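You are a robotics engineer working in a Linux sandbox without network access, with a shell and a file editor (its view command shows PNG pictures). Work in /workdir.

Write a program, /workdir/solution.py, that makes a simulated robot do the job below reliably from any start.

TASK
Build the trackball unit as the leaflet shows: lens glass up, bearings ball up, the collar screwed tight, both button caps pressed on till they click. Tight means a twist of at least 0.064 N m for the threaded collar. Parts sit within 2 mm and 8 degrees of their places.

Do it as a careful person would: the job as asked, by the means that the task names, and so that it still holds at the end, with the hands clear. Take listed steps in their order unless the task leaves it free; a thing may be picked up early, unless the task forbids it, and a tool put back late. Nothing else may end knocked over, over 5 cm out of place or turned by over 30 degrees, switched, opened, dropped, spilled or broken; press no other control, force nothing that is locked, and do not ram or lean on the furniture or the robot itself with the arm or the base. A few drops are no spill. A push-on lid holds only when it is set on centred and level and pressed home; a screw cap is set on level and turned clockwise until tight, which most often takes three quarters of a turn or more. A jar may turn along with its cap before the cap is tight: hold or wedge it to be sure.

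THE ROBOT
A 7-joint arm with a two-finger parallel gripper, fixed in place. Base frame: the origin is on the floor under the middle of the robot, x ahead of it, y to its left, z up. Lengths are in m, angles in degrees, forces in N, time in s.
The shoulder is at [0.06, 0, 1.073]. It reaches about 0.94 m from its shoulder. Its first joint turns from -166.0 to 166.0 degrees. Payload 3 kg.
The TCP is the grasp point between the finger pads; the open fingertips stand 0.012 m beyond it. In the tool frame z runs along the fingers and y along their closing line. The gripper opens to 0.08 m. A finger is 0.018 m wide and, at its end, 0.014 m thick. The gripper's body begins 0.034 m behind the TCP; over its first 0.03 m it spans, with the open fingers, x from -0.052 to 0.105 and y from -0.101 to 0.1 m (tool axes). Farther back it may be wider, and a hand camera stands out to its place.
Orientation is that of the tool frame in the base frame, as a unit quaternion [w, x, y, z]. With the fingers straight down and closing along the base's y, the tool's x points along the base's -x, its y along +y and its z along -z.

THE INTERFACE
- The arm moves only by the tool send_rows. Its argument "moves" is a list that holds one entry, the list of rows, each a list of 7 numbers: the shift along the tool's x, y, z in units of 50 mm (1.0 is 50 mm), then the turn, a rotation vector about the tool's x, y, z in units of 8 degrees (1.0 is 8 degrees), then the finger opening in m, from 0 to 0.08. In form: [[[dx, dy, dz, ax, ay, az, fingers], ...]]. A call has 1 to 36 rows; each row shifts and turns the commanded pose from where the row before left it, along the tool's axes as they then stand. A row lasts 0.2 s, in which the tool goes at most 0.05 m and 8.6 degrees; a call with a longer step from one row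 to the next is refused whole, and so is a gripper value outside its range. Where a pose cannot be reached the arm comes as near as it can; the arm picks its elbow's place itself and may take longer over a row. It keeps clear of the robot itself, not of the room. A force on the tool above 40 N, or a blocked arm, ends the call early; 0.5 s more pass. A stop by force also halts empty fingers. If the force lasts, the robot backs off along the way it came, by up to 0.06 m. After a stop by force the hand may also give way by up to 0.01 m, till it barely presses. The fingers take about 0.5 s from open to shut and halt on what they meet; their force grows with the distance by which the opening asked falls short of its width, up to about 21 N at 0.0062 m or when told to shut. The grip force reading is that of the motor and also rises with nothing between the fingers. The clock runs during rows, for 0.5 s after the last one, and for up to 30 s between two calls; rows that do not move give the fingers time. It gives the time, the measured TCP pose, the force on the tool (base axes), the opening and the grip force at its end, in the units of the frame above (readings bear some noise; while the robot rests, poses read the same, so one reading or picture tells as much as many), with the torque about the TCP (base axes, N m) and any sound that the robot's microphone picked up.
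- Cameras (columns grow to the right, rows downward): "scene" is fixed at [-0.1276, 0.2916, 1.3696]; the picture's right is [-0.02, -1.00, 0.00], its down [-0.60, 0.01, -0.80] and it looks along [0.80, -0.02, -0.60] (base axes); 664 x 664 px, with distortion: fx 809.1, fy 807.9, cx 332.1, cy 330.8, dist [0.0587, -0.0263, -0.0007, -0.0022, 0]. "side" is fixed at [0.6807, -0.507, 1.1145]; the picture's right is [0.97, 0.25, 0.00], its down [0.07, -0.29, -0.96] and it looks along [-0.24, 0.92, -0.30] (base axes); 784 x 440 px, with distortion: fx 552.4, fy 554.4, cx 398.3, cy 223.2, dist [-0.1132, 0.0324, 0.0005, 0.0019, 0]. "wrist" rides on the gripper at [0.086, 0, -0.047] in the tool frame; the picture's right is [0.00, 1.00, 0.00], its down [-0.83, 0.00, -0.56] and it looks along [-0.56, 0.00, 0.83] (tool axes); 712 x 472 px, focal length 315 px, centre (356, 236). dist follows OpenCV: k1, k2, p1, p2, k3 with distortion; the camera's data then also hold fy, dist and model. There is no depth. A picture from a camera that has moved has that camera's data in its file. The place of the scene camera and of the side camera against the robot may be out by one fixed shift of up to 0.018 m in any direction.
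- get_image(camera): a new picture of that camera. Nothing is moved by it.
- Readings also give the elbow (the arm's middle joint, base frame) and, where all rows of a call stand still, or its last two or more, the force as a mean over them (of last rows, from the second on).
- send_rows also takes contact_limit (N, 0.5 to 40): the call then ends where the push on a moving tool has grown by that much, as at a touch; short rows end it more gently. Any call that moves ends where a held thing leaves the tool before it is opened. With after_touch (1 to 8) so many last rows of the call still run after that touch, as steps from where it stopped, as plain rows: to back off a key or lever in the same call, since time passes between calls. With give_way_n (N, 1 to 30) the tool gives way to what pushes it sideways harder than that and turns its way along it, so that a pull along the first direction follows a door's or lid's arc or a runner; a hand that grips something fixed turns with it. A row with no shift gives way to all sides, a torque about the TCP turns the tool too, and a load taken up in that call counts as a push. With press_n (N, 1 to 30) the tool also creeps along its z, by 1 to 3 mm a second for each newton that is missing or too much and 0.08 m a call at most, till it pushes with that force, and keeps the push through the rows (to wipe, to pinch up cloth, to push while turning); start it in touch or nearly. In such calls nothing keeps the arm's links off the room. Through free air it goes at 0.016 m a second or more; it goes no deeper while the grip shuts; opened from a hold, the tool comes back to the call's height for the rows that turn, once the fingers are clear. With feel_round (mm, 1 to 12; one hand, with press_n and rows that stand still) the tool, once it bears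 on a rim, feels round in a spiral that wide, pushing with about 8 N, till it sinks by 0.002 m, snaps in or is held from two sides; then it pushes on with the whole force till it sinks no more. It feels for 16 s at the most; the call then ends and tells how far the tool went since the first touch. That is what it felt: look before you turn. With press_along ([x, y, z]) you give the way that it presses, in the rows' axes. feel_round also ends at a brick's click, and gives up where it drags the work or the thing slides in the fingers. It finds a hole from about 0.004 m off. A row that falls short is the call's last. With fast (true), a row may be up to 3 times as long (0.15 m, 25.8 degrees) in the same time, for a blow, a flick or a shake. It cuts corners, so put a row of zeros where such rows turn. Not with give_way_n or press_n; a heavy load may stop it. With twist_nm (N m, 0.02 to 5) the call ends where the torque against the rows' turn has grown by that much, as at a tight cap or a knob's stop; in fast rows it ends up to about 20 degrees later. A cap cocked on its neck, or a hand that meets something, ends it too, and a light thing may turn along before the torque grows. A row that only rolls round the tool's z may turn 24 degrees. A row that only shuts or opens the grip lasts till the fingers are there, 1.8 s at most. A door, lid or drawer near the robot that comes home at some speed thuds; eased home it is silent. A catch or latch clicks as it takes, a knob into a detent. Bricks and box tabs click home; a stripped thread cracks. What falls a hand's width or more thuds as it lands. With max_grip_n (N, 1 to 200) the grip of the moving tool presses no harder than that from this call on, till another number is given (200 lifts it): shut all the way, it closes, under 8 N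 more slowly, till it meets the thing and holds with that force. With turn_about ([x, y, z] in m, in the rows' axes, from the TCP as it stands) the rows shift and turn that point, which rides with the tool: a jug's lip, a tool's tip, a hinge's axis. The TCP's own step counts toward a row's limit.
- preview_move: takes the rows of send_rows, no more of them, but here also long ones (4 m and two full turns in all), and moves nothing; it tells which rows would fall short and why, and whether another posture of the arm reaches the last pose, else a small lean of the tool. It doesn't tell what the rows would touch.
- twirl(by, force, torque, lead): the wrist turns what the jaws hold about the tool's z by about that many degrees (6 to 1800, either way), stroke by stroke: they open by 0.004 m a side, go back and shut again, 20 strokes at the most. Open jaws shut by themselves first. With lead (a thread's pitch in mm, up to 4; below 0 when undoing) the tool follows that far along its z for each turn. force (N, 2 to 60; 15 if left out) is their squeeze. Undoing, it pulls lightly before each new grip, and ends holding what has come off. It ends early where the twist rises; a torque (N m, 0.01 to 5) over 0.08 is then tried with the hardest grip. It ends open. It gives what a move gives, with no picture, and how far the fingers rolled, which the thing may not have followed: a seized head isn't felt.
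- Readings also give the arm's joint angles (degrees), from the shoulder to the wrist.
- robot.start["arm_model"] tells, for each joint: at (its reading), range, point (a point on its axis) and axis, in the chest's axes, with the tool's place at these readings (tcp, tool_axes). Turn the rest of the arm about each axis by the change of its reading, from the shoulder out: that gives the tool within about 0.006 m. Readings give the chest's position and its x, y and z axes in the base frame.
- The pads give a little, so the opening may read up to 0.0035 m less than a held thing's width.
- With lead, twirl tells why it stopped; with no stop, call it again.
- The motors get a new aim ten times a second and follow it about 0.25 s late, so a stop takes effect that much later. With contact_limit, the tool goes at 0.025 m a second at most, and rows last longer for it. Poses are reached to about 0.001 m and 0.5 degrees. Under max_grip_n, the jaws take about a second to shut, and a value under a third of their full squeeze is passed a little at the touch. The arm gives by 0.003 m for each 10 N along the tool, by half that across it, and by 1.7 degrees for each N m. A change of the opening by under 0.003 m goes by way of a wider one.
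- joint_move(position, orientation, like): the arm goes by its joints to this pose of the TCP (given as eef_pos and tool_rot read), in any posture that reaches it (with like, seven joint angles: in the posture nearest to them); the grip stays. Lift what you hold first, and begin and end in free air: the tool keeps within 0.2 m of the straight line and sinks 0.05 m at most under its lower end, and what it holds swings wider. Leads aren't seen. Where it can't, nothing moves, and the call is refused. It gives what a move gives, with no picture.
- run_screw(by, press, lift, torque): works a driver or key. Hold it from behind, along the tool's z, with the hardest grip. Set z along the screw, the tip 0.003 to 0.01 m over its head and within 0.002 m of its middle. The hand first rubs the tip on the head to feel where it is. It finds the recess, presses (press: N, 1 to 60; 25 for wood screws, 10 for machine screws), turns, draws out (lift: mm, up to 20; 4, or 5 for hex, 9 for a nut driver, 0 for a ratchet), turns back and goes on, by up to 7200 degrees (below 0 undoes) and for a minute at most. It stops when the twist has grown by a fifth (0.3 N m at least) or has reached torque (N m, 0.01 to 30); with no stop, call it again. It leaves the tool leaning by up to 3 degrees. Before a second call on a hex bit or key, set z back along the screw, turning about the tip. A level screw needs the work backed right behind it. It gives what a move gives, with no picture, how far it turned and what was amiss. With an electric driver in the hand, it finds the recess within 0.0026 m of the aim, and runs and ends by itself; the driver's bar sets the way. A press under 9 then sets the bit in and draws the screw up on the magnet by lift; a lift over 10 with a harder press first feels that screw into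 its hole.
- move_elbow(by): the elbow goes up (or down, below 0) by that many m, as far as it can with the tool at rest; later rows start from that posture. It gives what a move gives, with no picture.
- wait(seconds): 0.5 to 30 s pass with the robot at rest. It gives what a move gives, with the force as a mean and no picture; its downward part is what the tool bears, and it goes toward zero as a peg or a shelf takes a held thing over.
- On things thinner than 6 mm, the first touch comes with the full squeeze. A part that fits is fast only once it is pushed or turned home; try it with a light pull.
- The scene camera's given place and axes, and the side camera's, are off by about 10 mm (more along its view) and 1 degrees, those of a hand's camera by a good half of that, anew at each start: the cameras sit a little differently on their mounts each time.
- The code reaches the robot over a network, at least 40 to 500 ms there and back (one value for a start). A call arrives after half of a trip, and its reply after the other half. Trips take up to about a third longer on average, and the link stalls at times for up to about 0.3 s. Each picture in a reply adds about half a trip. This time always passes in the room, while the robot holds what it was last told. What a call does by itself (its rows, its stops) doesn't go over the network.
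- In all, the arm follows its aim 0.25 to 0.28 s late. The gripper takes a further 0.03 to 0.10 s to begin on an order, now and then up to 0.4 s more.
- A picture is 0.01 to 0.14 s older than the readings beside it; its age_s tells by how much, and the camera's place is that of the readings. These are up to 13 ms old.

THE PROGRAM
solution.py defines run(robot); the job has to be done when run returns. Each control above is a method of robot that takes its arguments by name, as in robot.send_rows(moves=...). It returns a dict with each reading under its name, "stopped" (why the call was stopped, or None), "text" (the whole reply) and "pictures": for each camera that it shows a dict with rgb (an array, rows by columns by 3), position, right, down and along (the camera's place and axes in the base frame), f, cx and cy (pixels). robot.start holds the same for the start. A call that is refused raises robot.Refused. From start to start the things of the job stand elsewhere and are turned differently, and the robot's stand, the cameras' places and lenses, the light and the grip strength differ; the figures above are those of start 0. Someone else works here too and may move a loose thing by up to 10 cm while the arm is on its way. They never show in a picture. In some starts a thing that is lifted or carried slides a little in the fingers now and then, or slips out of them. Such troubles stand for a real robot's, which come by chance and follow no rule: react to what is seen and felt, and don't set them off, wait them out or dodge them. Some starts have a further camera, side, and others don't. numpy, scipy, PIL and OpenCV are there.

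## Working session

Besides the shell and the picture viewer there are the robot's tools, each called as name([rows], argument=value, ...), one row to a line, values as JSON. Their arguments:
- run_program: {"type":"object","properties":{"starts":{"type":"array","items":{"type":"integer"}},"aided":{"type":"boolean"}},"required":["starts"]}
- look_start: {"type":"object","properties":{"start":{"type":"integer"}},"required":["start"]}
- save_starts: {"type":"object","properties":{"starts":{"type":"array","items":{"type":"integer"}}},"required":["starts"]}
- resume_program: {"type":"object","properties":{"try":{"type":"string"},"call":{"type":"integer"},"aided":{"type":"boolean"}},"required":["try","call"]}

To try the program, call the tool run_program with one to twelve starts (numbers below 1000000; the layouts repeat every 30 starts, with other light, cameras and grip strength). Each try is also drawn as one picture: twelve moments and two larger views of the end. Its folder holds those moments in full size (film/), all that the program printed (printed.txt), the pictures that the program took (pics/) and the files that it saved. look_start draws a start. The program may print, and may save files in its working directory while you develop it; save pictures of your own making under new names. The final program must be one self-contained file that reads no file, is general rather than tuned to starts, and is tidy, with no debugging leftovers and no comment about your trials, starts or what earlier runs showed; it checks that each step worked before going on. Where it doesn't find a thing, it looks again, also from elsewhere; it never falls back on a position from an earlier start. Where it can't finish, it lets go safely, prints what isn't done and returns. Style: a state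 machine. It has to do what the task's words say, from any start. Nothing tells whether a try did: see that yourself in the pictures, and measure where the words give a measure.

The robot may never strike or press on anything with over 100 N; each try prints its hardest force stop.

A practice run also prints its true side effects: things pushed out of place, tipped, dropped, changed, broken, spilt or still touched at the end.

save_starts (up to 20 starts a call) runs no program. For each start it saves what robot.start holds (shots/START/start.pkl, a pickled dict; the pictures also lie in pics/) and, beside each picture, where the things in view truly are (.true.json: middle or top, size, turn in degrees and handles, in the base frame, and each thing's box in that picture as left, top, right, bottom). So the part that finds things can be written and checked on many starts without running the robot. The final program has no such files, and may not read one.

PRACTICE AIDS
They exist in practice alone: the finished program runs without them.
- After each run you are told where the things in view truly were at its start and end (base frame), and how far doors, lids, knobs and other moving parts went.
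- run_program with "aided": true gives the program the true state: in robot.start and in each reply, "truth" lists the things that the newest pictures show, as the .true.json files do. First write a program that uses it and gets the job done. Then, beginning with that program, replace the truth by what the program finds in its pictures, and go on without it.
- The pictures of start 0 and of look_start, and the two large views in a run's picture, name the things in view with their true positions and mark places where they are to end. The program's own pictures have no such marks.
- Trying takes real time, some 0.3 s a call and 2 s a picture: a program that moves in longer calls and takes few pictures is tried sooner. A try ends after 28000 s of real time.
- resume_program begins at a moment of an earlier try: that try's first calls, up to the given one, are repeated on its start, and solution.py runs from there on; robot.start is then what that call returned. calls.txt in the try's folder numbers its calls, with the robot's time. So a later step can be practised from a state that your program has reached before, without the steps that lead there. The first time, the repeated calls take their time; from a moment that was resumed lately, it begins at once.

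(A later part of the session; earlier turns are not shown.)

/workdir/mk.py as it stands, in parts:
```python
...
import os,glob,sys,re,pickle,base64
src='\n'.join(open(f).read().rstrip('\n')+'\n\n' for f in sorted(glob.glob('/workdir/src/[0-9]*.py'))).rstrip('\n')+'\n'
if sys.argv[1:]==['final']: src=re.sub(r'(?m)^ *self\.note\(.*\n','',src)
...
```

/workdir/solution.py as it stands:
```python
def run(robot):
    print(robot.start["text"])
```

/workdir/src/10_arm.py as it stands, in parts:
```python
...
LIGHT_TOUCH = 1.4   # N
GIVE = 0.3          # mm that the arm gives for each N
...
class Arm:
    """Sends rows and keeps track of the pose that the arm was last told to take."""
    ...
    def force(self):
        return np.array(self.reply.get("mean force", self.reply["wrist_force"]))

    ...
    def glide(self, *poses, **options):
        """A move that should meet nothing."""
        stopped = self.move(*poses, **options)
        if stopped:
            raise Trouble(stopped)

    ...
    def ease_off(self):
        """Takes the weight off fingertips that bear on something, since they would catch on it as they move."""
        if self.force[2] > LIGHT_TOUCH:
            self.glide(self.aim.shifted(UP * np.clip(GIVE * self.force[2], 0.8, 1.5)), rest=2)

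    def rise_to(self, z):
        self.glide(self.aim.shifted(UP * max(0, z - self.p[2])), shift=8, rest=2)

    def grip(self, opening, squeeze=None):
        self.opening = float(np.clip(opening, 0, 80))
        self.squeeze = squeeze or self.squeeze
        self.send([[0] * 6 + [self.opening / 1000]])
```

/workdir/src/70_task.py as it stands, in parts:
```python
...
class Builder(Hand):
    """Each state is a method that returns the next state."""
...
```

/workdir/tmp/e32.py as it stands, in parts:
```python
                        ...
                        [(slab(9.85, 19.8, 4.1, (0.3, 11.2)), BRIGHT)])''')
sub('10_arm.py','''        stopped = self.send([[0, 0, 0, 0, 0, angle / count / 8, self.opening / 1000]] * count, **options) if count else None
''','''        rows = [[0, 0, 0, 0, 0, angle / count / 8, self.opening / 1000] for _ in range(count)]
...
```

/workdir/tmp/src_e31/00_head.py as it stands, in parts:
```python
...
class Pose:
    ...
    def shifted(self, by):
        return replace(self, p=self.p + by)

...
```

```bash
cd /workdir; cat > tmp/e33.py <<'E'
def sub(f,a,b):
    p='/workdir/src/'+f; s=open(p).read(); assert s.count(a)==1,(f,a,s.count(a)); open(p,'w').write(s.replace(a,b))
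sub('10_arm.py','''        if self.force[2] > LIGHT_TOUCH:
            self.glide(self.aim.shifted(UP * np.clip(GIVE * self.force[2], 0.8, 1.5)), rest=2)
''','''        for least in (0.8, 0.4, 0.4):
            if self.force[2] <= LIGHT_TOUCH:
                return
            self.glide(self.aim.shifted(UP * np.clip(GIVE * self.force[2], least, 1.5)), rest=2)
''')
E
python3 tmp/e33.py; python3 mk.py final; cat >> solution.py <<'E'


def run(robot):
    arm = Arm(robot); arm.opening = 55.5
    def show(tag): print(tag, arm.p.round(1), arm.force, round(arm.width, 1), arm.reply["stopped"])
    show('start'); arm.ease_off(); show('eased'); arm.grip(0, 5); show('soft'); arm.grip(0, 14); show('hard')
    arm.rise_to(790); show('up')
E
```

```text
105628
```

resume_program(try="054_start1010", call=59)

```text
start 1010: the program ran to its end; ended at 155 s after 4 calls; force stops 0; side effects: tb board is still touched; picture: runs/059_start1010/film.png
truly, at the start (base frame, m): weighted foot middle [0.661, 0.334, 0.757], turned 130.0 degrees; blue sensor board middle [0.402, 0.526, 0.755], turned -26.0 degrees; bearing carrier middle [0.814, 0.236, 0.747], turned 111.0 degrees; lens barrel middle [0.489, 0.365, 0.747], turned 55.0 degrees; ball bearing unit middle [0.597, 0.289, 0.748], turned -66.0 degrees; ball bearing unit middle [0.632, 0.244, 0.748], turned -106.0 degrees; ball bearing unit middle [0.568, 0.181, 0.748], turned -99.0 degrees; red ball middle [0.514, 0.319, 0.757], turned -83.0 degrees; threaded collar middle [0.693, 0.19, 0.766], turned -102.0 degrees; button cap middle [0.734, 0.391, 0.746], turned -98.0 degrees; button cap middle [0.798, 0.101, 0.746], turned -77.0 degrees; small parts tray middle [0.41, 0.478, 0.746], turned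 -46.0 degrees; leaflet middle [0.713, 0.605, 0.873], turned -45.0 degrees
truly, at the end (base frame, m): weighted foot middle [0.661, 0.334, 0.757], turned 130.0 degrees; blue sensor board middle [0.573, 0.4, 0.779], turned -164.0 degrees; bearing carrier middle [0.814, 0.236, 0.747], turned 111.0 degrees; lens barrel middle [0.489, 0.365, 0.747], turned 55.0 degrees; ball bearing unit middle [0.597, 0.289, 0.748], turned -66.0 degrees; ball bearing unit middle [0.632, 0.244, 0.748], turned -106.0 degrees; ball bearing unit middle [0.568, 0.181, 0.748], turned -99.0 degrees; red ball middle [0.514, 0.319, 0.757], turned -83.0 degrees; threaded collar middle [0.693, 0.19, 0.766], turned -102.0 degrees; button cap middle [0.734, 0.391, 0.746], turned -98.0 degrees; button cap middle [0.798, 0.101, 0.746], turned -77.0 degrees; small parts tray middle [0.41, 0.478, 0.746], turned -46.0 degrees; leaflet middle [0.713, 0.605, 0.873], turned -45.0 degrees
start [573.8 400.2 752.4] [ 0.2  -0.34  3.09] 55.5 None
eased [573.7 400.2 752.5] [-0.23 -0.27  1.  ] 55.5 None
soft [573.8 400.1 753.4] [-0.09  0.04  0.31] 43.8 None
hard [573.8 400.1 753.4] [-0.08 -0.04  0.17] 42.7 None
up [572.9 399.4 788.7] [-0.17 -0.06  0.32] 42.7 None
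```

resume_program(try="054_start1010", call=58)

```text
start 1010: the program ran to its end; ended at 155 s after 5 calls; force stops 0; side effects: tb board is still touched; picture: runs/060_start1010/film.png
truly, at the start (base frame, m): weighted foot middle [0.661, 0.334, 0.757], turned 130.0 degrees; blue sensor board middle [0.402, 0.526, 0.755], turned -26.0 degrees; bearing carrier middle [0.814, 0.236, 0.747], turned 111.0 degrees; lens barrel middle [0.489, 0.365, 0.747], turned 55.0 degrees; ball bearing unit middle [0.597, 0.289, 0.748], turned -66.0 degrees; ball bearing unit middle [0.632, 0.244, 0.748], turned -106.0 degrees; ball bearing unit middle [0.568, 0.181, 0.748], turned -99.0 degrees; red ball middle [0.514, 0.319, 0.757], turned -83.0 degrees; threaded collar middle [0.693, 0.19, 0.766], turned -102.0 degrees; button cap middle [0.734, 0.391, 0.746], turned -98.0 degrees; button cap middle [0.798, 0.101, 0.746], turned -77.0 degrees; small parts tray middle [0.41, 0.478, 0.746], turned -46.0 degrees; leaflet middle [0.713, 0.605, 0.873], turned -45.0 degrees
truly, at the end (base frame, m): weighted foot middle [0.661, 0.334, 0.757], turned 130.0 degrees; blue sensor board middle [0.573, 0.4, 0.779], turned -164.0 degrees; bearing carrier middle [0.814, 0.236, 0.747], turned 111.0 degrees; lens barrel middle [0.489, 0.365, 0.747], turned 55.0 degrees; ball bearing unit middle [0.597, 0.289, 0.748], turned -66.0 degrees; ball bearing unit middle [0.632, 0.244, 0.748], turned -106.0 degrees; ball bearing unit middle [0.568, 0.181, 0.748], turned -99.0 degrees; red ball middle [0.514, 0.319, 0.757], turned -83.0 degrees; threaded collar middle [0.693, 0.19, 0.766], turned -102.0 degrees; button cap middle [0.734, 0.391, 0.746],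 turned -98.0 degrees; button cap middle [0.798, 0.101, 0.746], turned -77.0 degrees; small parts tray middle [0.41, 0.478, 0.746], turned -46.0 degrees; leaflet middle [0.713, 0.605, 0.873], turned -45.0 degrees
start [573.8 400.2 752.4] [1.5 0.1 3.1] 55.9 None
eased [573.7 400.2 752.5] [-0.33  0.26  0.27] 55.6 None
soft [573.8 400.2 753.2] [-0.08 -0.15  0.22] 43.4 None
hard [573.8 400.2 753.2] [-0.34 -0.03 -0.11] 43.0 None
up [573.4 399.6 789.4] [-0.15 -0.34  0.04] 43.0 None
```

```bash
cd /workdir; cat > tmp/x_board.py <<'E'

_next = Builder.next_step
def next_step(self):
    _next(self); return self.finish
Builder.next_step = next_step
E
FAULTS=1 WEIGHTS='[1,0,0,0,0,0,0,0,0,0]' EXP=tmp/x_board.py python3 mk.py
```

```text
113376
```

run_program(starts=[180,181,182,183,184,185,186,187,188,189], aided=true)

```text
start 180: the program ran to its end; ended at 334 s after 103 calls; force stops 0; side effects: none; picture: runs/061_start180/film.png
truly, at the start (base frame, m): weighted foot middle [0.545, 0.311, 0.757], turned -52.0 degrees; blue sensor board middle [0.435, 0.516, 0.755], turned -22.0 degrees; bearing carrier middle [0.651, 0.224, 0.747], turned 173.0 degrees; lens barrel middle [0.408, 0.433, 0.751], turned 70.0 degrees; ball bearing unit middle [0.397, 0.292, 0.748], turned -163.0 degrees; ball bearing unit middle [0.549, 0.204, 0.748], turned 12.0 degrees; ball bearing unit middle [0.42, 0.27, 0.748], turned 105.0 degrees; red ball middle [0.364, 0.368, 0.757], turned 116.0 degrees; threaded collar middle [0.718, 0.269, 0.766], turned 57.0 degrees; button cap middle [0.759, 0.098, 0.746], turned -60.0 degrees; button cap middle [0.641, 0.374, 0.746], turned 42.0 degrees
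truly, at the end (base frame, m): weighted foot middle [0.545, 0.311, 0.757], turned -52.0 degrees; blue sensor board middle [0.545, 0.311, 0.766], turned -51.0 degrees; bearing carrier middle [0.651, 0.224, 0.747], turned 173.0 degrees; lens barrel middle [0.408, 0.433, 0.751], turned 70.0 degrees; ball bearing unit middle [0.397, 0.292, 0.748], turned -163.0 degrees; ball bearing unit middle [0.549, 0.204, 0.748], turned 12.0 degrees; ball bearing unit middle [0.42, 0.27, 0.748], turned 105.0 degrees; red ball middle [0.364, 0.368, 0.757], turned 116.0 degrees; threaded collar middle [0.718, 0.269, 0.766], turned 57.0 degrees; button cap middle [0.759, 0.098, 0.746], turned -60.0 degrees; button cap middle [0.641, 0.374, 0.746], turned 42.0 degrees; small parts tray middle [0.446, 0.468, 0.746], turned -42.0 degrees; leaflet middle [0.734, 0.487, 0.873], turned -50.0 degrees
insert: DROP at row 19
The trackball unit is built.

start 181: the program ran to its end; ended at 335 s after 124 calls; force stops 0; side effects: none; picture: runs/061_start181/film.png
truly, at the start (base frame, m): weighted foot middle [0.627, 0.56, 0.757], turned 61.0 degrees; blue sensor board middle [0.403, 0.687, 0.755], turned -2.0 degrees; bearing carrier middle [0.575, 0.409, 0.747], turned -53.0 degrees; lens barrel middle [0.476, 0.734, 0.746], turned -33.0 degrees; ball bearing unit middle [0.518, 0.501, 0.748], turned 59.0 degrees; ball bearing unit middle [0.554, 0.461, 0.748], turned 5.0 degrees; ball bearing unit middle [0.447, 0.627, 0.752], turned -34.0 degrees; red ball middle [0.67, 0.337, 0.757], turned 104.0 degrees; threaded collar middle [0.782, 0.444, 0.766], turned -171.0 degrees; button cap middle [0.741, 0.299, 0.746], turned 70.0 degrees; button cap middle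 [0.656, 0.42, 0.746], turned 165.0 degrees
truly, at the end (base frame, m): weighted foot middle [0.582, 0.531, 0.757], turned 81.0 degrees; blue sensor board middle [0.582, 0.53, 0.766], turned 81.0 degrees; bearing carrier middle [0.575, 0.409, 0.747], turned -53.0 degrees; lens barrel middle [0.476, 0.734, 0.746], turned -33.0 degrees; ball bearing unit middle [0.518, 0.501, 0.748], turned 59.0 degrees; ball bearing unit middle [0.554, 0.461, 0.748], turned 5.0 degrees; ball bearing unit middle [0.447, 0.627, 0.752], turned -34.0 degrees; red ball middle [0.67, 0.337, 0.757], turned 104.0 degrees; threaded collar middle [0.782, 0.444, 0.766], turned -171.0 degrees; button cap middle [0.741, 0.299, 0.746], turned 70.0 degrees; button cap middle [0.656, 0.42, 0.746], turned 165.0 degrees; small parts tray middle [0.429, 0.646, 0.746], turned -22.0 degrees; leaflet middle [0.78, 0.681, 0.873], turned -45.0 degrees
insert: DROP at row 13
The trackball unit is built.

start 182: the program ran to its end; ended at 987 s after 301 calls; force stops 0; side effects: tb board on the floor; picture: runs/061_start182/film.png
truly, at the start (base frame, m): weighted foot middle [0.482, 0.445, 0.757], turned -70.0 degrees; blue sensor board middle [0.321, 0.699, 0.755], turned -23.0 degrees; bearing carrier middle [0.664, 0.422, 0.747], turned -20.0 degrees; lens barrel middle [0.357, 0.429, 0.747], turned 179.0 degrees; ball bearing unit middle [0.423, 0.714, 0.748], turned 59.0 degrees; ball bearing unit middle [0.536, 0.518, 0.748], turned -9.0 degrees; ball bearing unit middle [0.402, 0.338, 0.748], turned 32.0 degrees; red ball middle [0.585, 0.501, 0.757], turned -177.0 degrees; threaded collar middle [0.286, 0.508, 0.766], turned -147.0 degrees; button cap middle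 [0.659, 0.28, 0.746], turned 49.0 degrees; button cap middle [0.528, 0.574, 0.746], turned -68.0 degrees
truly, at the end (base frame, m): weighted foot middle [0.482, 0.445, 0.757], turned -70.0 degrees; blue sensor board middle [0.217, 0.4, 0.002], turned 82.0 degrees; bearing carrier middle [0.664, 0.422, 0.747], turned -20.0 degrees; lens barrel middle [0.357, 0.429, 0.747], turned 179.0 degrees; ball bearing unit middle [0.423, 0.714, 0.748], turned 59.0 degrees; ball bearing unit middle [0.536, 0.518, 0.748], turned -9.0 degrees; ball bearing unit middle [0.402, 0.338, 0.748], turned 32.0 degrees; red ball middle [0.585, 0.501, 0.757], turned -177.0 degrees; threaded collar middle [0.286, 0.508, 0.766], turned -147.0 degrees; button cap middle [0.659, 0.28, 0.746], turned 49.0 degrees; button cap middle [0.528, 0.574, 0.746], turned -68.0 degrees
insert: DROP at row 9
pick: the board has left the fingers
search: the board is not to be found
search: the board is not to be found
search: the board is not to be found
Not fitted: board, carrier, lens, bearing, bearing, bearing, ball, collar, orange cap, white cap

start 183: the program ran to its end; ended at 347 s after 118 calls; force stops 0; side effects: none; picture: runs/061_start183/film.png
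truly, at the start (base frame, m): weighted foot middle [0.472, 0.493, 0.757], turned -137.0 degrees; blue sensor board middle [0.342, 0.649, 0.755], turned -22.0 degrees; bearing carrier middle [0.35, 0.422, 0.747], turned 1.0 degrees; lens barrel middle [0.288, 0.478, 0.747], turned -50.0 degrees; ball bearing unit middle [0.557, 0.281, 0.748], turned -119.0 degrees; ball bearing unit middle [0.611, 0.307, 0.748], turned -101.0 degrees; ball bearing unit middle [0.556, 0.481, 0.748], turned -66.0 degrees; red ball middle [0.364, 0.53, 0.761], turned 112.0 degrees; threaded collar middle [0.516, 0.365, 0.766], turned -101.0 degrees; button cap middle [0.606, 0.438, 0.746], turned 41.0 degrees; button cap middle [0.778, 0.289, 0.746], turned -16.0 degrees
truly, at the end (base frame, m): weighted foot middle [0.472, 0.493, 0.757], turned -137.0 degrees; blue sensor board middle [0.472, 0.493, 0.766], turned -136.0 degrees; bearing carrier middle [0.35, 0.422, 0.747], turned 1.0 degrees; lens barrel middle [0.288, 0.478, 0.747], turned -50.0 degrees; ball bearing unit middle [0.557, 0.281, 0.748], turned -119.0 degrees; ball bearing unit middle [0.611, 0.307, 0.748], turned -101.0 degrees; ball bearing unit middle [0.556, 0.481, 0.748], turned -66.0 degrees; red ball middle [0.364, 0.53, 0.761], turned 112.0 degrees; threaded collar middle [0.516, 0.365, 0.766], turned -101.0 degrees; button cap middle [0.606, 0.438, 0.746], turned 41.0 degrees; button cap middle [0.778, 0.289, 0.746], turned -16.0 degrees; small parts tray middle [0.354, 0.601, 0.746], turned -42.0 degrees; leaflet middle [0.686, 0.585, 0.873], turned -47.0 degrees
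insert: DROP at row 8
The trackball unit is built.

start 184: the program ran to its end; ended at 327 s after 118 calls; force stops 0; side effects: none; picture: runs/061_start184/film.png
truly, at the start (base frame, m): weighted foot middle [0.522, 0.343, 0.757], turned 67.0 degrees; blue sensor board middle [0.414, 0.6, 0.755], turned -27.0 degrees; bearing carrier middle [0.528, 0.155, 0.747], turned 23.0 degrees; lens barrel middle [0.456, 0.481, 0.751], turned 45.0 degrees; ball bearing unit middle [0.33, 0.349, 0.748], turned -48.0 degrees; ball bearing unit middle [0.272, 0.626, 0.748], turned -118.0 degrees; ball bearing unit middle [0.365, 0.389, 0.748], turned 79.0 degrees; red ball middle [0.311, 0.694, 0.757], turned -50.0 degrees; threaded collar middle [0.61, 0.26, 0.766], turned 179.0 degrees; button cap middle [0.59, 0.108, 0.746], turned -108.0 degrees; button cap middle [0.809, 0.167, 0.746], turned -164.0 degrees
truly, at the end (base frame, m): weighted foot middle [0.522, 0.343, 0.757], turned 67.0 degrees; blue sensor board middle [0.521, 0.343, 0.766], turned 67.0 degrees; bearing carrier middle [0.528, 0.155, 0.747], turned 23.0 degrees; lens barrel middle [0.436, 0.56, 0.751], turned -91.0 degrees; ball bearing unit middle [0.33, 0.349, 0.748], turned -48.0 degrees; ball bearing unit middle [0.272, 0.626, 0.748], turned -118.0 degrees; ball bearing unit middle [0.365, 0.389, 0.748], turned 79.0 degrees; red ball middle [0.311, 0.694, 0.757], turned -50.0 degrees; threaded collar middle [0.61, 0.26, 0.766], turned 179.0 degrees; button cap middle [0.59, 0.108, 0.746], turned -108.0 degrees; button cap middle [0.809, 0.167, 0.746], turned -164.0 degrees; small parts tray middle [0.421, 0.551, 0.746], turned -47.0 degrees; leaflet middle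 [0.674, 0.575, 0.873], turned -45.0 degrees
insert: DROP at row 12
insert: stopped in row 10: the held thing left the tool; the commanded pose is now the measured one
The trackball unit is built.

start 185: the program ran to its end; ended at 332 s after 103 calls; force stops 0; side effects: none; picture: runs/061_start185/film.png
truly, at the start (base frame, m): weighted foot middle [0.39, 0.586, 0.757], turned 165.0 degrees; blue sensor board middle [0.093, 0.543, 0.755], turned 28.0 degrees; bearing carrier middle [0.705, 0.452, 0.747], turned 84.0 degrees; lens barrel middle [0.126, 0.742, 0.747], turned 97.0 degrees; ball bearing unit middle [0.34, 0.496, 0.748], turned -30.0 degrees; ball bearing unit middle [0.413, 0.494, 0.748], turned 138.0 degrees; ball bearing unit middle [0.268, 0.645, 0.748], turned -168.0 degrees; red ball middle [0.544, 0.579, 0.757], turned -20.0 degrees; threaded collar middle [0.547, 0.423, 0.766], turned -78.0 degrees; button cap middle [0.32, 0.404, 0.746], turned -73.0 degrees; button cap middle [0.499, 0.513, 0.746], turned 16.0 degrees; small parts tray middle [0.137, 0.521, 0.746], turned 8.0 degrees
truly, at the end (base frame, m): weighted foot middle [0.39, 0.586, 0.757], turned 165.0 degrees; blue sensor board middle [0.39, 0.586, 0.766], turned 165.0 degrees; bearing carrier middle [0.705, 0.452, 0.747], turned 84.0 degrees; ball bearing unit middle [0.34, 0.496, 0.748], turned -30.0 degrees; ball bearing unit middle [0.413, 0.494, 0.748], turned 138.0 degrees; ball bearing unit middle [0.268, 0.645, 0.748], turned -168.0 degrees; red ball middle [0.544, 0.579, 0.757], turned -20.0 degrees; threaded collar middle [0.547, 0.423, 0.766], turned -78.0 degrees; button cap middle [0.32, 0.404, 0.746], turned -73.0 degrees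; button cap middle [0.499, 0.513, 0.746], turned 16.0 degrees; leaflet middle [0.37, 0.784, 0.873], turned 0.0 degrees; small parts tray middle [0.137, 0.521, 0.746], turned 8.0 degrees
insert: DROP at row 25
The trackball unit is built.

start 186: the program ran to its end; ended at 266 s after 104 calls; force stops 0; side effects: none; picture: runs/061_start186/film.png
truly, at the start (base frame, m): weighted foot middle [0.55, 0.383, 0.757], turned 92.0 degrees; blue sensor board middle [0.317, 0.699, 0.755], turned -25.0 degrees; bearing carrier middle [0.3, 0.455, 0.747], turned 135.0 degrees; lens barrel middle [0.398, 0.738, 0.747], turned -162.0 degrees; ball bearing unit middle [0.279, 0.582, 0.748], turned 40.0 degrees; ball bearing unit middle [0.512, 0.619, 0.748], turned 158.0 degrees; ball bearing unit middle [0.296, 0.785, 0.748], turned 148.0 degrees; red ball middle [0.246, 0.663, 0.761], turned -69.0 degrees; threaded collar middle [0.421, 0.442, 0.766], turned 5.0 degrees; button cap middle [0.709, 0.299, 0.746], turned -44.0 degrees; button cap middle [0.628, 0.187, 0.746], turned -140.0 degrees
truly, at the end (base frame, m): weighted foot middle [0.55, 0.383, 0.757], turned 92.0 degrees; blue sensor board middle [0.549, 0.383, 0.766], turned 92.0 degrees; bearing carrier middle [0.3, 0.455, 0.747], turned 135.0 degrees; lens barrel middle [0.398, 0.738, 0.747], turned -162.0 degrees; ball bearing unit middle [0.279, 0.582, 0.748], turned 40.0 degrees; ball bearing unit middle [0.512, 0.619, 0.748], turned 158.0 degrees; ball bearing unit middle [0.296, 0.785, 0.748], turned 148.0 degrees; red ball middle [0.246, 0.663, 0.761], turned -69.0 degrees; threaded collar middle [0.421, 0.442, 0.766], turned 5.0 degrees; button cap middle [0.709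, 0.299, 0.746], turned -44.0 degrees; button cap middle [0.628, 0.187, 0.746], turned -140.0 degrees; leaflet middle [0.639, 0.681, 0.873], turned -45.0 degrees; small parts tray middle [0.325, 0.651, 0.746], turned -45.0 degrees
insert: DROP at row 5
The trackball unit is built.

start 187: the program ran to its end; ended at 246 s after 76 calls; force stops 0; side effects: none; picture: runs/061_start187/film.png
truly, at the start (base frame, m): weighted foot middle [0.553, 0.527, 0.757], turned -115.0 degrees; blue sensor board middle [0.363, 0.679, 0.755], turned -22.0 degrees; bearing carrier middle [0.781, 0.234, 0.747], turned 131.0 degrees; lens barrel middle [0.516, 0.381, 0.747], turned -32.0 degrees; ball bearing unit middle [0.464, 0.628, 0.752], turned -29.0 degrees; ball bearing unit middle [0.427, 0.459, 0.748], turned 98.0 degrees; ball bearing unit middle [0.456, 0.706, 0.748], turned 139.0 degrees; red ball middle [0.58, 0.374, 0.757], turned 139.0 degrees; threaded collar middle [0.65, 0.419, 0.766], turned 58.0 degrees; button cap middle [0.601, 0.295, 0.746], turned -180.0 degrees; button cap middle [0.684, 0.491, 0.746], turned -101.0 degrees; small parts tray middle [0.374, 0.632, 0.746], turned -42.0 degrees
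truly, at the end (base frame, m): weighted foot middle [0.496, 0.479, 0.757], turned -120.0 degrees; blue sensor board middle [0.496, 0.479, 0.766], turned -120.0 degrees; bearing carrier middle [0.781, 0.234, 0.747], turned 131.0 degrees; lens barrel middle [0.516, 0.381, 0.747], turned -32.0 degrees; ball bearing unit middle [0.464, 0.628, 0.752], turned -29.0 degrees; ball bearing unit middle [0.427, 0.459, 0.748], turned 98.0 degrees; ball bearing unit middle [0.456, 0.706, 0.748], turned 139.0 degrees; red ball middle [0.58, 0.374, 0.757], turned 139.0 degrees; threaded collar middle [0.65, 0.419, 0.766], turned 58.0 degrees; button cap middle [0.601, 0.295, 0.746], turned -180.0 degrees; button cap middle [0.684, 0.491, 0.746], turned -101.0 degrees; small parts tray middle [0.374, 0.632, 0.746], turned -42.0 degrees; leaflet middle [0.71, 0.681, 0.873], turned -45.0 degrees
calibrate: the foot is not where it was
insert: DROP at row 20
The trackball unit is built.

start 188: the program ran to its end; ended at 458 s after 213 calls; force stops 0; side effects: none; picture: runs/061_start188/film.png
truly, at the start (base frame, m): weighted foot middle [0.603, 0.522, 0.757], turned 172.0 degrees; blue sensor board middle [0.365, 0.654, 0.755], turned -23.0 degrees; bearing carrier middle [0.726, 0.157, 0.747], turned -177.0 degrees; lens barrel middle [0.434, 0.784, 0.747], turned 3.0 degrees; ball bearing unit middle [0.541, 0.447, 0.748], turned 32.0 degrees; ball bearing unit middle [0.666, 0.445, 0.748], turned 63.0 degrees; ball bearing unit middle [0.47, 0.513, 0.748], turned -66.0 degrees; red ball middle [0.31, 0.768, 0.757], turned 52.0 degrees; threaded collar middle [0.464, 0.425, 0.766], turned -34.0 degrees; button cap middle [0.653, 0.307,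 0.746], turned 26.0 degrees; button cap middle [0.718, 0.285, 0.746], turned -16.0 degrees
truly, at the end (base frame, m): weighted foot middle [0.592, 0.512, 0.757], turned 171.0 degrees; blue sensor board middle [0.592, 0.512, 0.766], turned 172.0 degrees; bearing carrier middle [0.726, 0.157, 0.747], turned -177.0 degrees; lens barrel middle [0.434, 0.784, 0.747], turned 3.0 degrees; ball bearing unit middle [0.541, 0.447, 0.748], turned 32.0 degrees; ball bearing unit middle [0.666, 0.445, 0.748], turned 63.0 degrees; ball bearing unit middle [0.47, 0.513, 0.748], turned -66.0 degrees; red ball middle [0.31, 0.768, 0.757], turned 52.0 degrees; threaded collar middle [0.464, 0.425, 0.766], turned -34.0 degrees; button cap middle [0.653, 0.307, 0.746], turned 26.0 degrees; button cap middle [0.718, 0.285, 0.746], turned -16.0 degrees; leaflet middle [0.71, 0.681, 0.873], turned -45.0 degrees; small parts tray middle [0.376, 0.606, 0.746], turned -43.0 degrees
insert: DROP at row 16
pick: the board cannot be gripped where it is
pick: the board cannot be gripped where it is
insert: the board is askew in the fingers
The trackball unit is built.

start 189: the program ran to its end; ended at 741 s after 239 calls; force stops 0; side effects: none; picture: runs/061_start189/film.png
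truly, at the start (base frame, m): weighted foot middle [0.641, 0.048, 0.757], turned 146.0 degrees; blue sensor board middle [0.768, 0.27, 0.755], turned -70.0 degrees; bearing carrier middle [0.614, 0.181, 0.747], turned -77.0 degrees; lens barrel middle [0.587, 0.25, 0.747], turned -11.0 degrees; ball bearing unit middle [0.719, 0.359, 0.748], turned -150.0 degrees; ball bearing unit middle [0.65, -0.086, 0.748], turned 13.0 degrees; ball bearing unit middle [0.664, -0.042, 0.748], turned 114.0 degrees; red ball middle [0.633, 0.312, 0.757], turned -91.0 degrees; threaded collar middle [0.726, -0.147, 0.766], turned -11.0 degrees; button cap middle [0.792, -0.252, 0.746], turned 14.0 degrees; button cap middle [0.794, 0.055, 0.746], turned 174.0 degrees
truly, at the end (base frame, m): weighted foot middle [0.641, 0.048, 0.757], turned 146.0 degrees; blue sensor board middle [0.695, 0.167, 0.746], turned 153.0 degrees; bearing carrier middle [0.614, 0.181, 0.747], turned -77.0 degrees; lens barrel middle [0.587, 0.25, 0.747], turned -11.0 degrees; ball bearing unit middle [0.719, 0.359, 0.748], turned -150.0 degrees; ball bearing unit middle [0.65, -0.086, 0.748], turned 13.0 degrees; ball bearing unit middle [0.664, -0.042, 0.748], turned 114.0 degrees; red ball middle [0.633, 0.312, 0.757], turned -91.0 degrees; threaded collar middle [0.726, -0.147, 0.766], turned -11.0 degrees; button cap middle [0.792, -0.252, 0.746], turned 14.0 degrees; button cap middle [0.794, 0.055, 0.746], turned 174.0 degrees; small parts tray middle [0.74, 0.23, 0.746], turned -90.0 degrees; leaflet middle [0.957, 0.026, 0.873], turned -91.0 degrees
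insert: DROP at row 14
pick: the board cannot be gripped where it is
pick: the board cannot be gripped where it is
pick: the board cannot be gripped where it is
pick: the board cannot be gripped where it is
pick: the board cannot be gripped where it is
pick: the board cannot be gripped where it is
pick: the board cannot be gripped where it is
pick: the board cannot be gripped where it is
pick: the board cannot be gripped where it is
pick: the board cannot be gripped where it is
pick: the board cannot be gripped where it is
pick: the board cannot be gripped where it is
pick: the board cannot be gripped where it is
pick: the board cannot be gripped where it is
pick: the board cannot be gripped where it is
pick: the board cannot be gripped where it is
Not fitted: board, carrier, lens, bearing, bearing, bearing, ball, collar, orange cap, white cap
```

```bash
cd /workdir; cp tmp/final_e32.py solution.py; head -60 runs/061_start182/dev.log | cut -c1-200; sed -n '28,62p' runs/061_start182/calls.log | cut -c1-260
```

```text
0 find_work:board0 >> t=0.0 real=0 cpu=0
1 survey:board0 >> t=2.5 real=1 cpu=0
17 survey:board0 found 0.64 0.87 0.87
17 calibrate:board0 >> t=35.3 real=65 cpu=23
25 calibrate:board0  refit foot d [-0.05, -0.11, 0.44] 0.01 s 0.89
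25 calibrate:board0  refit foot d [-0.02, 0.01, 0.0] -0.00 s 0.89
25 calibrate:board0  refit foot d [-0.02, 0.02, 0.0] -0.01 s 0.81
25 calibrate:board0 feet 0.89 0.89 0.81
25 place_foot:board0 >> t=75.0 real=113 cpu=29
25 find_part:board0 >> t=75.0 real=114 cpu=29
30 find_part:board0 target [(np.float64(0.9750906703867241), np.float64(0.0))]
30 pick:board0 >> t=95.0 real=131 cpu=31
34 pick:board0  refit board d [-0.19, -0.61, 0.0] -0.26 s 0.82
37 pick:board0  take [-0.86, -0.0, 10.1] [-0.01, 0.16] -60.25 s 0.82 w 43.10
37 insert:board0 >> t=110.6 real=142 cpu=32
38 insert:board0 TROUBLE DROP at row 9
38 recover:board0 >> t=113.6 real=145 cpu=32
40 examine_foot:board0 >> t=117.7 real=148 cpu=32
46 examine_foot:board0  refit foot d [0.16, 0.08, 0.0] 0.03 s 0.76
46 examine_foot:board0 foot [0.16, 0.08, 0.0] 0.03 0.76
46 examine_foot:board0  refit board d [-0.34, 0.26, 0.03] 0.08 s 0.27
46 examine_foot:board0  refit board d [-0.3, 0.26, -2.44] 0.11 s 0.27
46 examine_foot:board0  refit board d [-0.2, -0.37, -0.95] 0.01 s 0.12
46 examine_foot:board0  refit board d [-0.01, 0.13, 1.27] 2.18 s 0.09
46 examine_foot:board0 seen [-0.36, -0.24, 0.03] 1.88 0.08 0.27
46 search:board0 >> t=131.0 real=208 cpu=47
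54 examine_foot:board0 >> t=174.7 real=231 cpu=51
60 examine_foot:board0  refit foot d [-0.14, -0.11, 0.0] 0.01 s 0.81
60 examine_foot:board0 foot [-0.14, -0.11, 0.0] 0.01 0.81
60 place_foot:board0 >> t=191.2 real=255 cpu=55
60 find_part:board0 >> t=191.2 real=255 cpu=55
66 find_part:board0 target [(np.float64(0.3495581069647168), np.float64(0.0))]
66 find_part:board0 >> t=213.3 real=310 cpu=66
76 find_part:board0 target [(np.float64(0.8318940773721744), np.float64(168.73040658517178))]
76 pick:board0 >> t=259.9 real=339 cpu=70
80 pick:board0  refit board d [-0.68, -0.34, 0.0] 1.32 s 0.59
83 pick:board0  take [3.13, -0.0, 9.59] [34.6, 0.23] -141.49 s 0.59 w 43.00
87 pick:board0 TROUBLE the board has left the fingers
87 recover:board0 >> t=294.8 real=362 cpu=71
89 examine_foot:board0 >> t=298.1 real=363 cpu=71
97 examine_foot:board0  refit foot d [-0.0, 0.13, 0.0] 0.02 s 0.89
97 examine_foot:board0 foot [-0.0, 0.13, 0.0] 0.02 0.89
97 examine_foot:board0  refit board d [0.41, -0.51, -0.01] -0.14 s 0.33
97 examine_foot:board0  refit board d [0.43, -0.39, -2.45] -0.16 s 0.33
97 examine_foot:board0  refit board d [-0.2, 0.1, 0.47] 0.09 s 0.13
97 examine_foot:board0  refit board d [-0.53, -0.25, -1.77] -1.22 s 0.11
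97 examine_foot:board0 seen [0.62, 0.21, -0.01] 1.65 -0.14 0.33
97 search:board0 >> t=321.5 real=381 cpu=75
162 search:board0 TROUBLE the board is not to be found
162 recover:board0 >> t=546.2 real=507 cpu=101
163 examine_foot:board0 >> t=548.1 real=507 cpu=101
169 examine_foot:board0  refit foot d [-0.07, -0.13, 0.0] -0.06 s 0.81
169 examine_foot:board0 foot [-0.07, -0.13, 0.0] -0.06 0.81
169 examine_foot:board0  refit board d [-0.43, -0.15, 0.09] 0.10 s 0.28
169 examine_foot:board0  refit board d [-0.27, 0.09, -2.36] 0.08 s 0.27
169 examine_foot:board0  refit board d [0.1, 0.13, -2.46] 0.89 s 0.13
169 examine_foot:board0  refit board d [-0.18, -0.26, 1.82] -1.26 s 0.08
169 examine_foot:board0 seen [0.0, -0.45, 0.09] 1.59 0.10 0.28
169 search:board0 >> t=562.4 real=518 cpu=105
235 search:board0 TROUBLE the board is not to be found
45 examine_foot:board0 18 {} 131.0 [486.8, 454.3, 851.6] [-0.1, 0.2, 0.2] [0.01, 0.02, 0.0] 0.0097 0.1 j [49, -44, 49] ['mean force: [0.38, -0.03, 0.15]']
47 search:board0 31 {} 152.8 [381.6, 342.2, 930.8] [-0.7, 0.3, -0.1] [0.02, -0.02, -0.01] 0.0097 0.1 j [36, 1, 38] ['mean force: [-0.08, 0.05, -0.09]']
48 search:board0 0 {'position': [0.38181081820486784, 0.3425460513366247, 0.9305026618395971], 'orientation': [0.0, -0.3970491981348185, 0.9177973274424467, 0.0], 'like': [46.787677464095, 5, 0, 130, 0, 45, 0]} 154.8 [381.6, 342.2, 930.8] [-0.6, -0.3, -0.4] [-
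49 search:board0 31 {} 161.8 [382.3, 604.5, 927.4] [-0.5, -0.7, 0.2] [0.03, 0.01, -0.01] 0.0097 0.0 j [51, -54, 34] ['mean force: [-0.2, 0.15, -0.03]']
51 search:board0 29 {} 169.0 [281.3, 413.8, 931.0] [-0.4, -0.1, -0.5] [0.01, 0.02, -0.02] 0.0097 0.0 j [42, 1, 38] ['mean force: [0.18, -0.01, -0.02]']
52 search:board0 0 {'position': [0.28112305434868906, 0.41473436659566415, 0.9305026618395971], 'orientation': [0.0, -0.5145509772021548, 0.8574597902294354, 0.0], 'like': [61.9348928002597, 5, 0, 130, 0, 45, 0]} 171.1 [280.9, 414.6, 930.8] [-0.6, 0.0, 0.0] [-
53 search:board0 14 {} 174.7 [378.4, 604.1, 928.6] [0.4, -0.6, -0.2] [0.03, 0.02, 0.01] 0.0097 0.1 j [30, -3, 70] ['mean force: [-0.09, 0.5, 0.0]']
55 examine_foot:board0 12 {} 181.1 [474.5, 446.4, 850.0] [-1.0, -0.3, 0.3] [-0.01, 0.01, 0.01] 0.0097 0.0 j [20, -16, 38] ['mean force: [0.4, -0.36, 0.12]']
57 examine_foot:board0 18 {} 186.2 [481.6, 434.2, 851.5] [-0.8, 0.7, -0.5] [0.02, 0.01, 0.01] 0.0097 0.1 j [36, -30, 42] ['mean force: [-0.28, 0.19, -0.25]']
59 examine_foot:board0 18 {} 191.2 [492.4, 445.7, 851.7] [-0.1, 0.0, -0.2] [-0.02, -0.01, 0.02] 0.0097 0.0 j [51, -45, 50] ['mean force: [0.0, -0.15, -0.22]']
61 find_part:board0 23 {} 200.7 [388.3, 337.3, 931.3] [-0.7, 0.3, 0.6] [0.0, 0.04, 0.01] 0.0097 0.0 j [48, 1, 38] ['mean force: [0.12, -0.02, 0.04]']
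62 find_part:board0 0 {'position': [0.3872689126384012, 0.33733523210669614, 0.9305026618395971], 'orientation': [0.0, -0.38966855441461173, 0.9209551659556652, 0.0], 'like': [45.86775492815595, 5, 0, 130, 0, 45, 0]} 203.1 [387.1, 337.3, 930.2] [-0.3, 0.1, -0.
63 find_part:board0 22 {} 208.3 [378.1, 633.3, 842.5] [0.0, -0.2, -0.3] [-0.01, 0.01, 0.02] 0.0097 0.0 j [47, -46, 58] ['mean force: [-0.12, 0.33, 0.35]']
65 find_part:board0 18 {} 213.3 [369.6, 648.5, 842.4] [0.2, 0.4, 0.2] [0.02, 0.03, 0.0] 0.0097 0.0 j [57, -57, 66] ['mean force: [0.0, 0.19, -0.08]']
67 find_part:board0 31 {} 231.4 [262.9, 425.1, 929.2] [0.2, 0.8, -0.3] [0.0, 0.01, 0.02] 0.0097 0.0 j [60, 0, 38] ['mean force: [-0.16, -0.24, 0.01]']
68 find_part:board0 0 {'position': [0.2624901204620738, 0.42414355012808436, 0.9305026618395971], 'orientation': [0.0, -0.5334650674897432, 0.8458220981791404, 0.0], 'like': [64.47975167286712, 5, 0, 130, 0, 45, 0]} 234.1 [262.2, 423.9, 930.5] [0.1, 0.4, -0.8]
69 find_part:board0 31 {} 241.1 [369.2, 647.8, 845.0] [0.1, -0.2, 0.0] [-0.01, 0.01, 0.03] 0.0097 0.0 j [57, -56, 65] ['mean force: [-0.09, 0.08, -0.07]']
71 find_part:board0 31 {} 248.9 [262.4, 424.0, 929.1] [-0.4, 0.9, -0.2] [0.01, -0.01, 0.0] 0.0097 0.1 j [60, 1, 37] ['mean force: [-0.14, -0.1, -0.11]']
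72 find_part:board0 0 {'position': [0.2624550257161052, 0.424160302907157, 0.9305026618395971], 'orientation': [0.0, -0.5335000591077504, 0.8458000277441629, 0.0], 'like': [64.48449238179765, 5, 0, 130, 0, 45, 0]} 251.7 [262.4, 423.9, 930.4] [-0.1, -0.6, 0.3] 
73 find_part:board0 12 {} 254.9 [363.3, 622.9, 846.4] [1.4, 0.1, -0.2] [0.0, -0.02, 0.01] 0.0097 0.0 j [39, -36, 53] ['mean force: [0.37, 0.53, -0.26]']
75 find_part:board0 18 {} 259.9 [354.5, 640.5, 844.6] [0.2, 0.2, -0.2] [-0.01, 0.04, 0.0] 0.0097 0.2 j [23, -22, 51] ['mean force: [0.3, 0.06, 0.09]']
77 pick:board0 1 {} 264.7 [354.5, 640.5, 844.6] [-0.3, 0.0, -0.1] [0.03, 0.0, 0.01] 0.0097 0.0 j [23, -22, 51] []
78 pick:board0 32 {} 272.1 [366.4, 635.5, 813.8] [-0.9, 0.2, -0.1] [0.02, 0.01, -0.03] 0.0563 0.1 j [59, -41, 92] ['mean force: [0.3, -0.52, 0.33]']
79 pick:board0 9 {'contact_limit': 6} 274.7 [367.6, 636.0, 778.9] [-0.9, 0.4, 0.4] [0.0, 0.02, -0.01] 0.0563 0.2 j [57, -42, 90] ['mean force: [0.1, -0.16, -0.11]']
81 pick:board0 1 {} 276.3 [366.4, 635.7, 773.9] [0.6, -0.2, 0.3] [0.06, 0.03, -0.02] 0.0563 0.1 j [56, -42, 90] []
82 pick:board0 7 {'contact_limit': 4} 278.5 [366.6, 636.4, 759.5] [0.8, -0.1, -0.4] [0.01, 0.02, 0.0] 0.0563 0.1 j [56, -42, 90] []
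83 pick:board0 1 {} 280.3 [366.5, 636.4, 759.7] [-0.1, 0.3, -0.5] [-0.02, 0.0, -0.02] 0.043 11.9 j [56, -42, 90] ['mean force: [0.03, -0.23, 0.07]']
84 pick:board0 28 {} 286.7 [262.7, 423.0, 931.4] [0.2, -1.1, -0.4] [-0.01, 0.01, 0.0] 0.043 11.9 j [93, -12, 39] ['mean force: [-0.28, -0.18, -0.03]']
85 pick:board0 0 {'position': [0.26393935317823414, 0.4234486276105326, 0.9305026618395971], 'orientation': [0.0, -0.5320180836209902, 0.8467329913852707, 0.0], 'like': [64.28382056488415, 5, 0, 130, 0, 45, 0]} 289.0 [261.4, 415.8, 907.8] [0.3, -0.7, -0.6] [0.
86 pick:board0 25 {} 294.8 [125.8, 663.9, 822.8] [-0.2, -0.5, -0.4] [0.0, 0.0, 0.0] 0.0 25.1 j [35, -94, 70] ['mean force: [0.14, -0.07, -0.23]']
88 recover:board0 1 {} 296.4 [125.7, 663.9, 822.8] [0.0, -0.5, 0.4] [-0.03, 0.02, 0.01] 0.0 25.2 j [35, -94, 70] ['mean force: [0.02, 0.09, 0.07]']
89 recover:board0 1 {} 298.1 [125.8, 663.9, 822.8] [-0.4, 0.0, -0.3] [0.01, -0.01, 0.02] 0.0104 0.0 j [35, -94, 70] ['mean force: [0.0, 0.01, -0.1]']
90 examine_foot:board0 23 {} 304.1 [490.1, 451.2, 851.1] [0.4, -0.5, -0.5] [-0.04, -0.04, -0.03] 0.0098 0.0 j [58, -53, 55] ['mean force: [0.31, -0.13, 0.05]']
92 examine_foot:board0 27 {} 311.0 [385.3, 338.1, 930.6] [0.3, -0.9, 0.2] [-0.01, 0.01, 0.01] 0.0079 0.1 j [59, 1, 38] ['mean force: [-0.38, 0.01, 0.02]']
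93 examine_foot:board0 0 {'position': [0.38429039959201466, 0.34019955428020693, 0.9305026618395971], 'orientation': [0.0, -0.39371336426388226, 0.9192332602772898, 0.0], 'like': [46.37150803684451, 5, 0, 130, 0, 45, 0]} 313.7 [384.3, 340.1, 930.1] [0.0, -0.1,
```

```bash
cd /workdir; head -44 runs/061_start189/dev.log | cut -c1-200; ls runs/061_start189/pics | grep wrist.png | cut -c1-3 | head -30 | tr '\n' ' '; echo;  ls runs/061_start182/pics | grep wrist.png | cut -c1-3 | head -30 | tr '\n' ' '; ls tmp/*.py | tr '\n' ' '
```

```text
0 find_work:board0 >> t=0.0 real=0 cpu=0
1 survey:board0 >> t=1.3 real=1 cpu=0
17 survey:board0 found 0.56 0.83 0.83
17 calibrate:board0 >> t=32.2 real=119 cpu=26
25 calibrate:board0  refit foot d [-0.03, 0.22, 0.72] 0.01 s 0.91
25 calibrate:board0  refit foot d [-0.02, 0.05, 0.0] 0.00 s 0.93
25 calibrate:board0  refit foot d [-0.02, 0.05, 0.0] -0.00 s 0.85
25 calibrate:board0 feet 0.91 0.93 0.85
25 place_foot:board0 >> t=73.4 real=141 cpu=30
25 find_part:board0 >> t=73.4 real=141 cpu=30
30 find_part:board0 target [(np.float64(0.9701575864185222), np.float64(0.0))]
30 pick:board0 >> t=91.8 real=159 cpu=33
34 pick:board0  refit board d [0.17, -0.35, 0.0] -0.04 s 0.78
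37 pick:board0  take [-0.21, -0.0, 9.39] [0.16, 0.2] 45.01 s 0.78 w 43.50
37 insert:board0 >> t=111.1 real=170 cpu=34
38 insert:board0 TROUBLE DROP at row 14
38 recover:board0 >> t=115.1 real=173 cpu=34
40 examine_foot:board0 >> t=120.2 real=175 cpu=34
46 examine_foot:board0  refit foot d [0.01, -0.02, 0.0] 0.02 s 0.91
46 examine_foot:board0 foot [0.01, -0.02, 0.0] 0.02 0.91
46 place_foot:board0 >> t=137.3 real=199 cpu=39
46 find_part:board0 >> t=137.3 real=199 cpu=39
50 find_part:board0 target [(np.float64(0.4458241519268374), np.float64(0.0))]
50 pick:board0 >> t=149.8 real=252 cpu=50
50 pick:board0 TROUBLE the board cannot be gripped where it is
50 recover:board0 >> t=149.8 real=266 cpu=53
51 examine_foot:board0 >> t=164.7 real=269 cpu=53
57 examine_foot:board0  refit foot d [0.11, -0.08, 0.0] -0.00 s 0.91
57 examine_foot:board0 foot [0.11, -0.08, 0.0] -0.00 0.91
57 place_foot:board0 >> t=177.5 real=290 cpu=58
57 find_part:board0 >> t=177.5 real=290 cpu=58
64 find_part:board0 target [(np.float64(0.9105731889784034), np.float64(0.3034843844354653))]
64 pick:board0 >> t=206.7 real=312 cpu=61
64 pick:board0 TROUBLE the board cannot be gripped where it is
64 recover:board0 >> t=206.7 real=320 cpu=64
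65 examine_foot:board0 >> t=213.9 real=321 cpu=64
71 examine_foot:board0  refit foot d [-0.12, 0.09, 0.0] 0.01 s 0.87
71 examine_foot:board0 foot [-0.12, 0.09, 0.0] 0.01 0.87
71 place_foot:board0 >> t=226.7 real=335 cpu=68
71 find_part:board0 >> t=226.7 real=335 cpu=68
75 find_part:board0 target [(np.float64(0.9601790749728327), np.float64(0.3034843844354653))]
75 pick:board0 >> t=238.2 real=345 cpu=71
75 pick:board0 TROUBLE the board cannot be gripped where it is
75 recover:board0 >> t=238.2 real=348 cpu=74
000 003 006 008 011 013 016 018 021 024 026 029 032 035 039 045 055 058 061 064 066 070 072 075 080 084 088 090 092 095 
000 004 006 009 011 014 016 019 022 025 028 031 034 037 041 047 057 060 062 068 073 076 078 081 086 088 093 098 100 105 tmp/base.py tmp/base2.py tmp/chk.py tmp/dev.py tmp/dev_e30.py tmp/drops.py tmp/e1.py tmp/e10.py tmp/e11.py tmp/e12.py tmp/e13.py tmp/e14.py tmp/e15.py tmp/e16.py tmp/e17.py tmp/e18.py tmp/e19.py tmp/e2.py tmp/e20.py tmp/e21.py tmp/e22.py tmp/e23.py tmp/e24.py tmp/e25.py tmp/e26.py tmp/e27.py tmp/e28.py tmp/e29.py tmp/e3.py tmp/e30.py tmp/e31.py tmp/e32.py tmp/e33.py tmp/e4.py tmp/e5.py tmp/e6.py tmp/e7.py tmp/e8.py tmp/e9.py tmp/edge.py tmp/edge2.py tmp/final_e32.py tmp/g1.py tmp/g2.py tmp/g3.py tmp/g4.py tmp/g5.py tmp/g6.py tmp/g7.py tmp/geo.py tmp/judge.py tmp/leaf.py tmp/mkexp.py tmp/mkx.py tmp/mont.py tmp/sheet.py tmp/show.py tmp/slides.py tmp/sub.py tmp/t1.py tmp/t10.py tmp/t11.py tmp/t12.py tmp/t13.py tmp/t14.py tmp/t15.py tmp/t16.py tmp/t17.py tmp/t18.py tmp/t19.py tmp/t2.py tmp/t20.py tmp/t21.py tmp/t22.py tmp/t23.py tmp/t24.py tmp/t25.py tmp/t26.py tmp/t27.py tmp/t28.py tmp/t29.py tmp/t3.py tmp/t30.py tmp/t31.py tmp/t32.py tmp/t33.py tmp/t34.py tmp/t35.py tmp/t36.py tmp/t37.py tmp/t38.py tmp/t39.py tmp/t4.py tmp/t40.py tmp/t41.py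 tmp/t42.py tmp/t43.py tmp/t44.py tmp/t45.py tmp/t46.py tmp/t47.py tmp/t48.py tmp/t49.py tmp/t5.py tmp/t50.py tmp/t51.py tmp/t52.py tmp/t53.py tmp/t54.py tmp/t55.py tmp/t56.py tmp/t57.py tmp/t6.py tmp/t7.py tmp/t8.py tmp/t9.py tmp/tr.py tmp/v.py tmp/x1.py tmp/x2.py tmp/x5.py tmp/x6.py tmp/x_board.py tmp/y1.py 
```

```bash
cd /workdir; grep '^85 \|^84 ' runs/061_start182/calls.log | cut -c1-600; python3 - <<'E'
import cv2,numpy as np
a=[cv2.imread(f'/workdir/runs/061_start189/pics/{n}_wrist.png') for n in ('070','072')]
b=[cv2.imread(f'/workdir/runs/061_start182/pics/{n}_wrist.png') for n in ('081','086')]
cv2.imwrite('/workdir/tmp/v189.png',np.vstack([np.hstack(a),np.hstack(b)]))
E
```

```text
84 pick:board0 28 {} 286.7 [262.7, 423.0, 931.4] [0.2, -1.1, -0.4] [-0.01, 0.01, 0.0] 0.043 11.9 j [93, -12, 39] ['mean force: [-0.28, -0.18, -0.03]']
85 pick:board0 0 {'position': [0.26393935317823414, 0.4234486276105326, 0.9305026618395971], 'orientation': [0.0, -0.5320180836209902, 0.8467329913852707, 0.0], 'like': [64.28382056488415, 5, 0, 130, 0, 45, 0]} 289.0 [261.4, 415.8, 907.8] [0.3, -0.7, -0.6] [0.0, 0.04, 0.02] 0.0276 0.3 j [46, -3, 34] ['heard: thud, thud, thud', 'stopped: the held thing left the tool; the commanded pose is now the measured one']
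```

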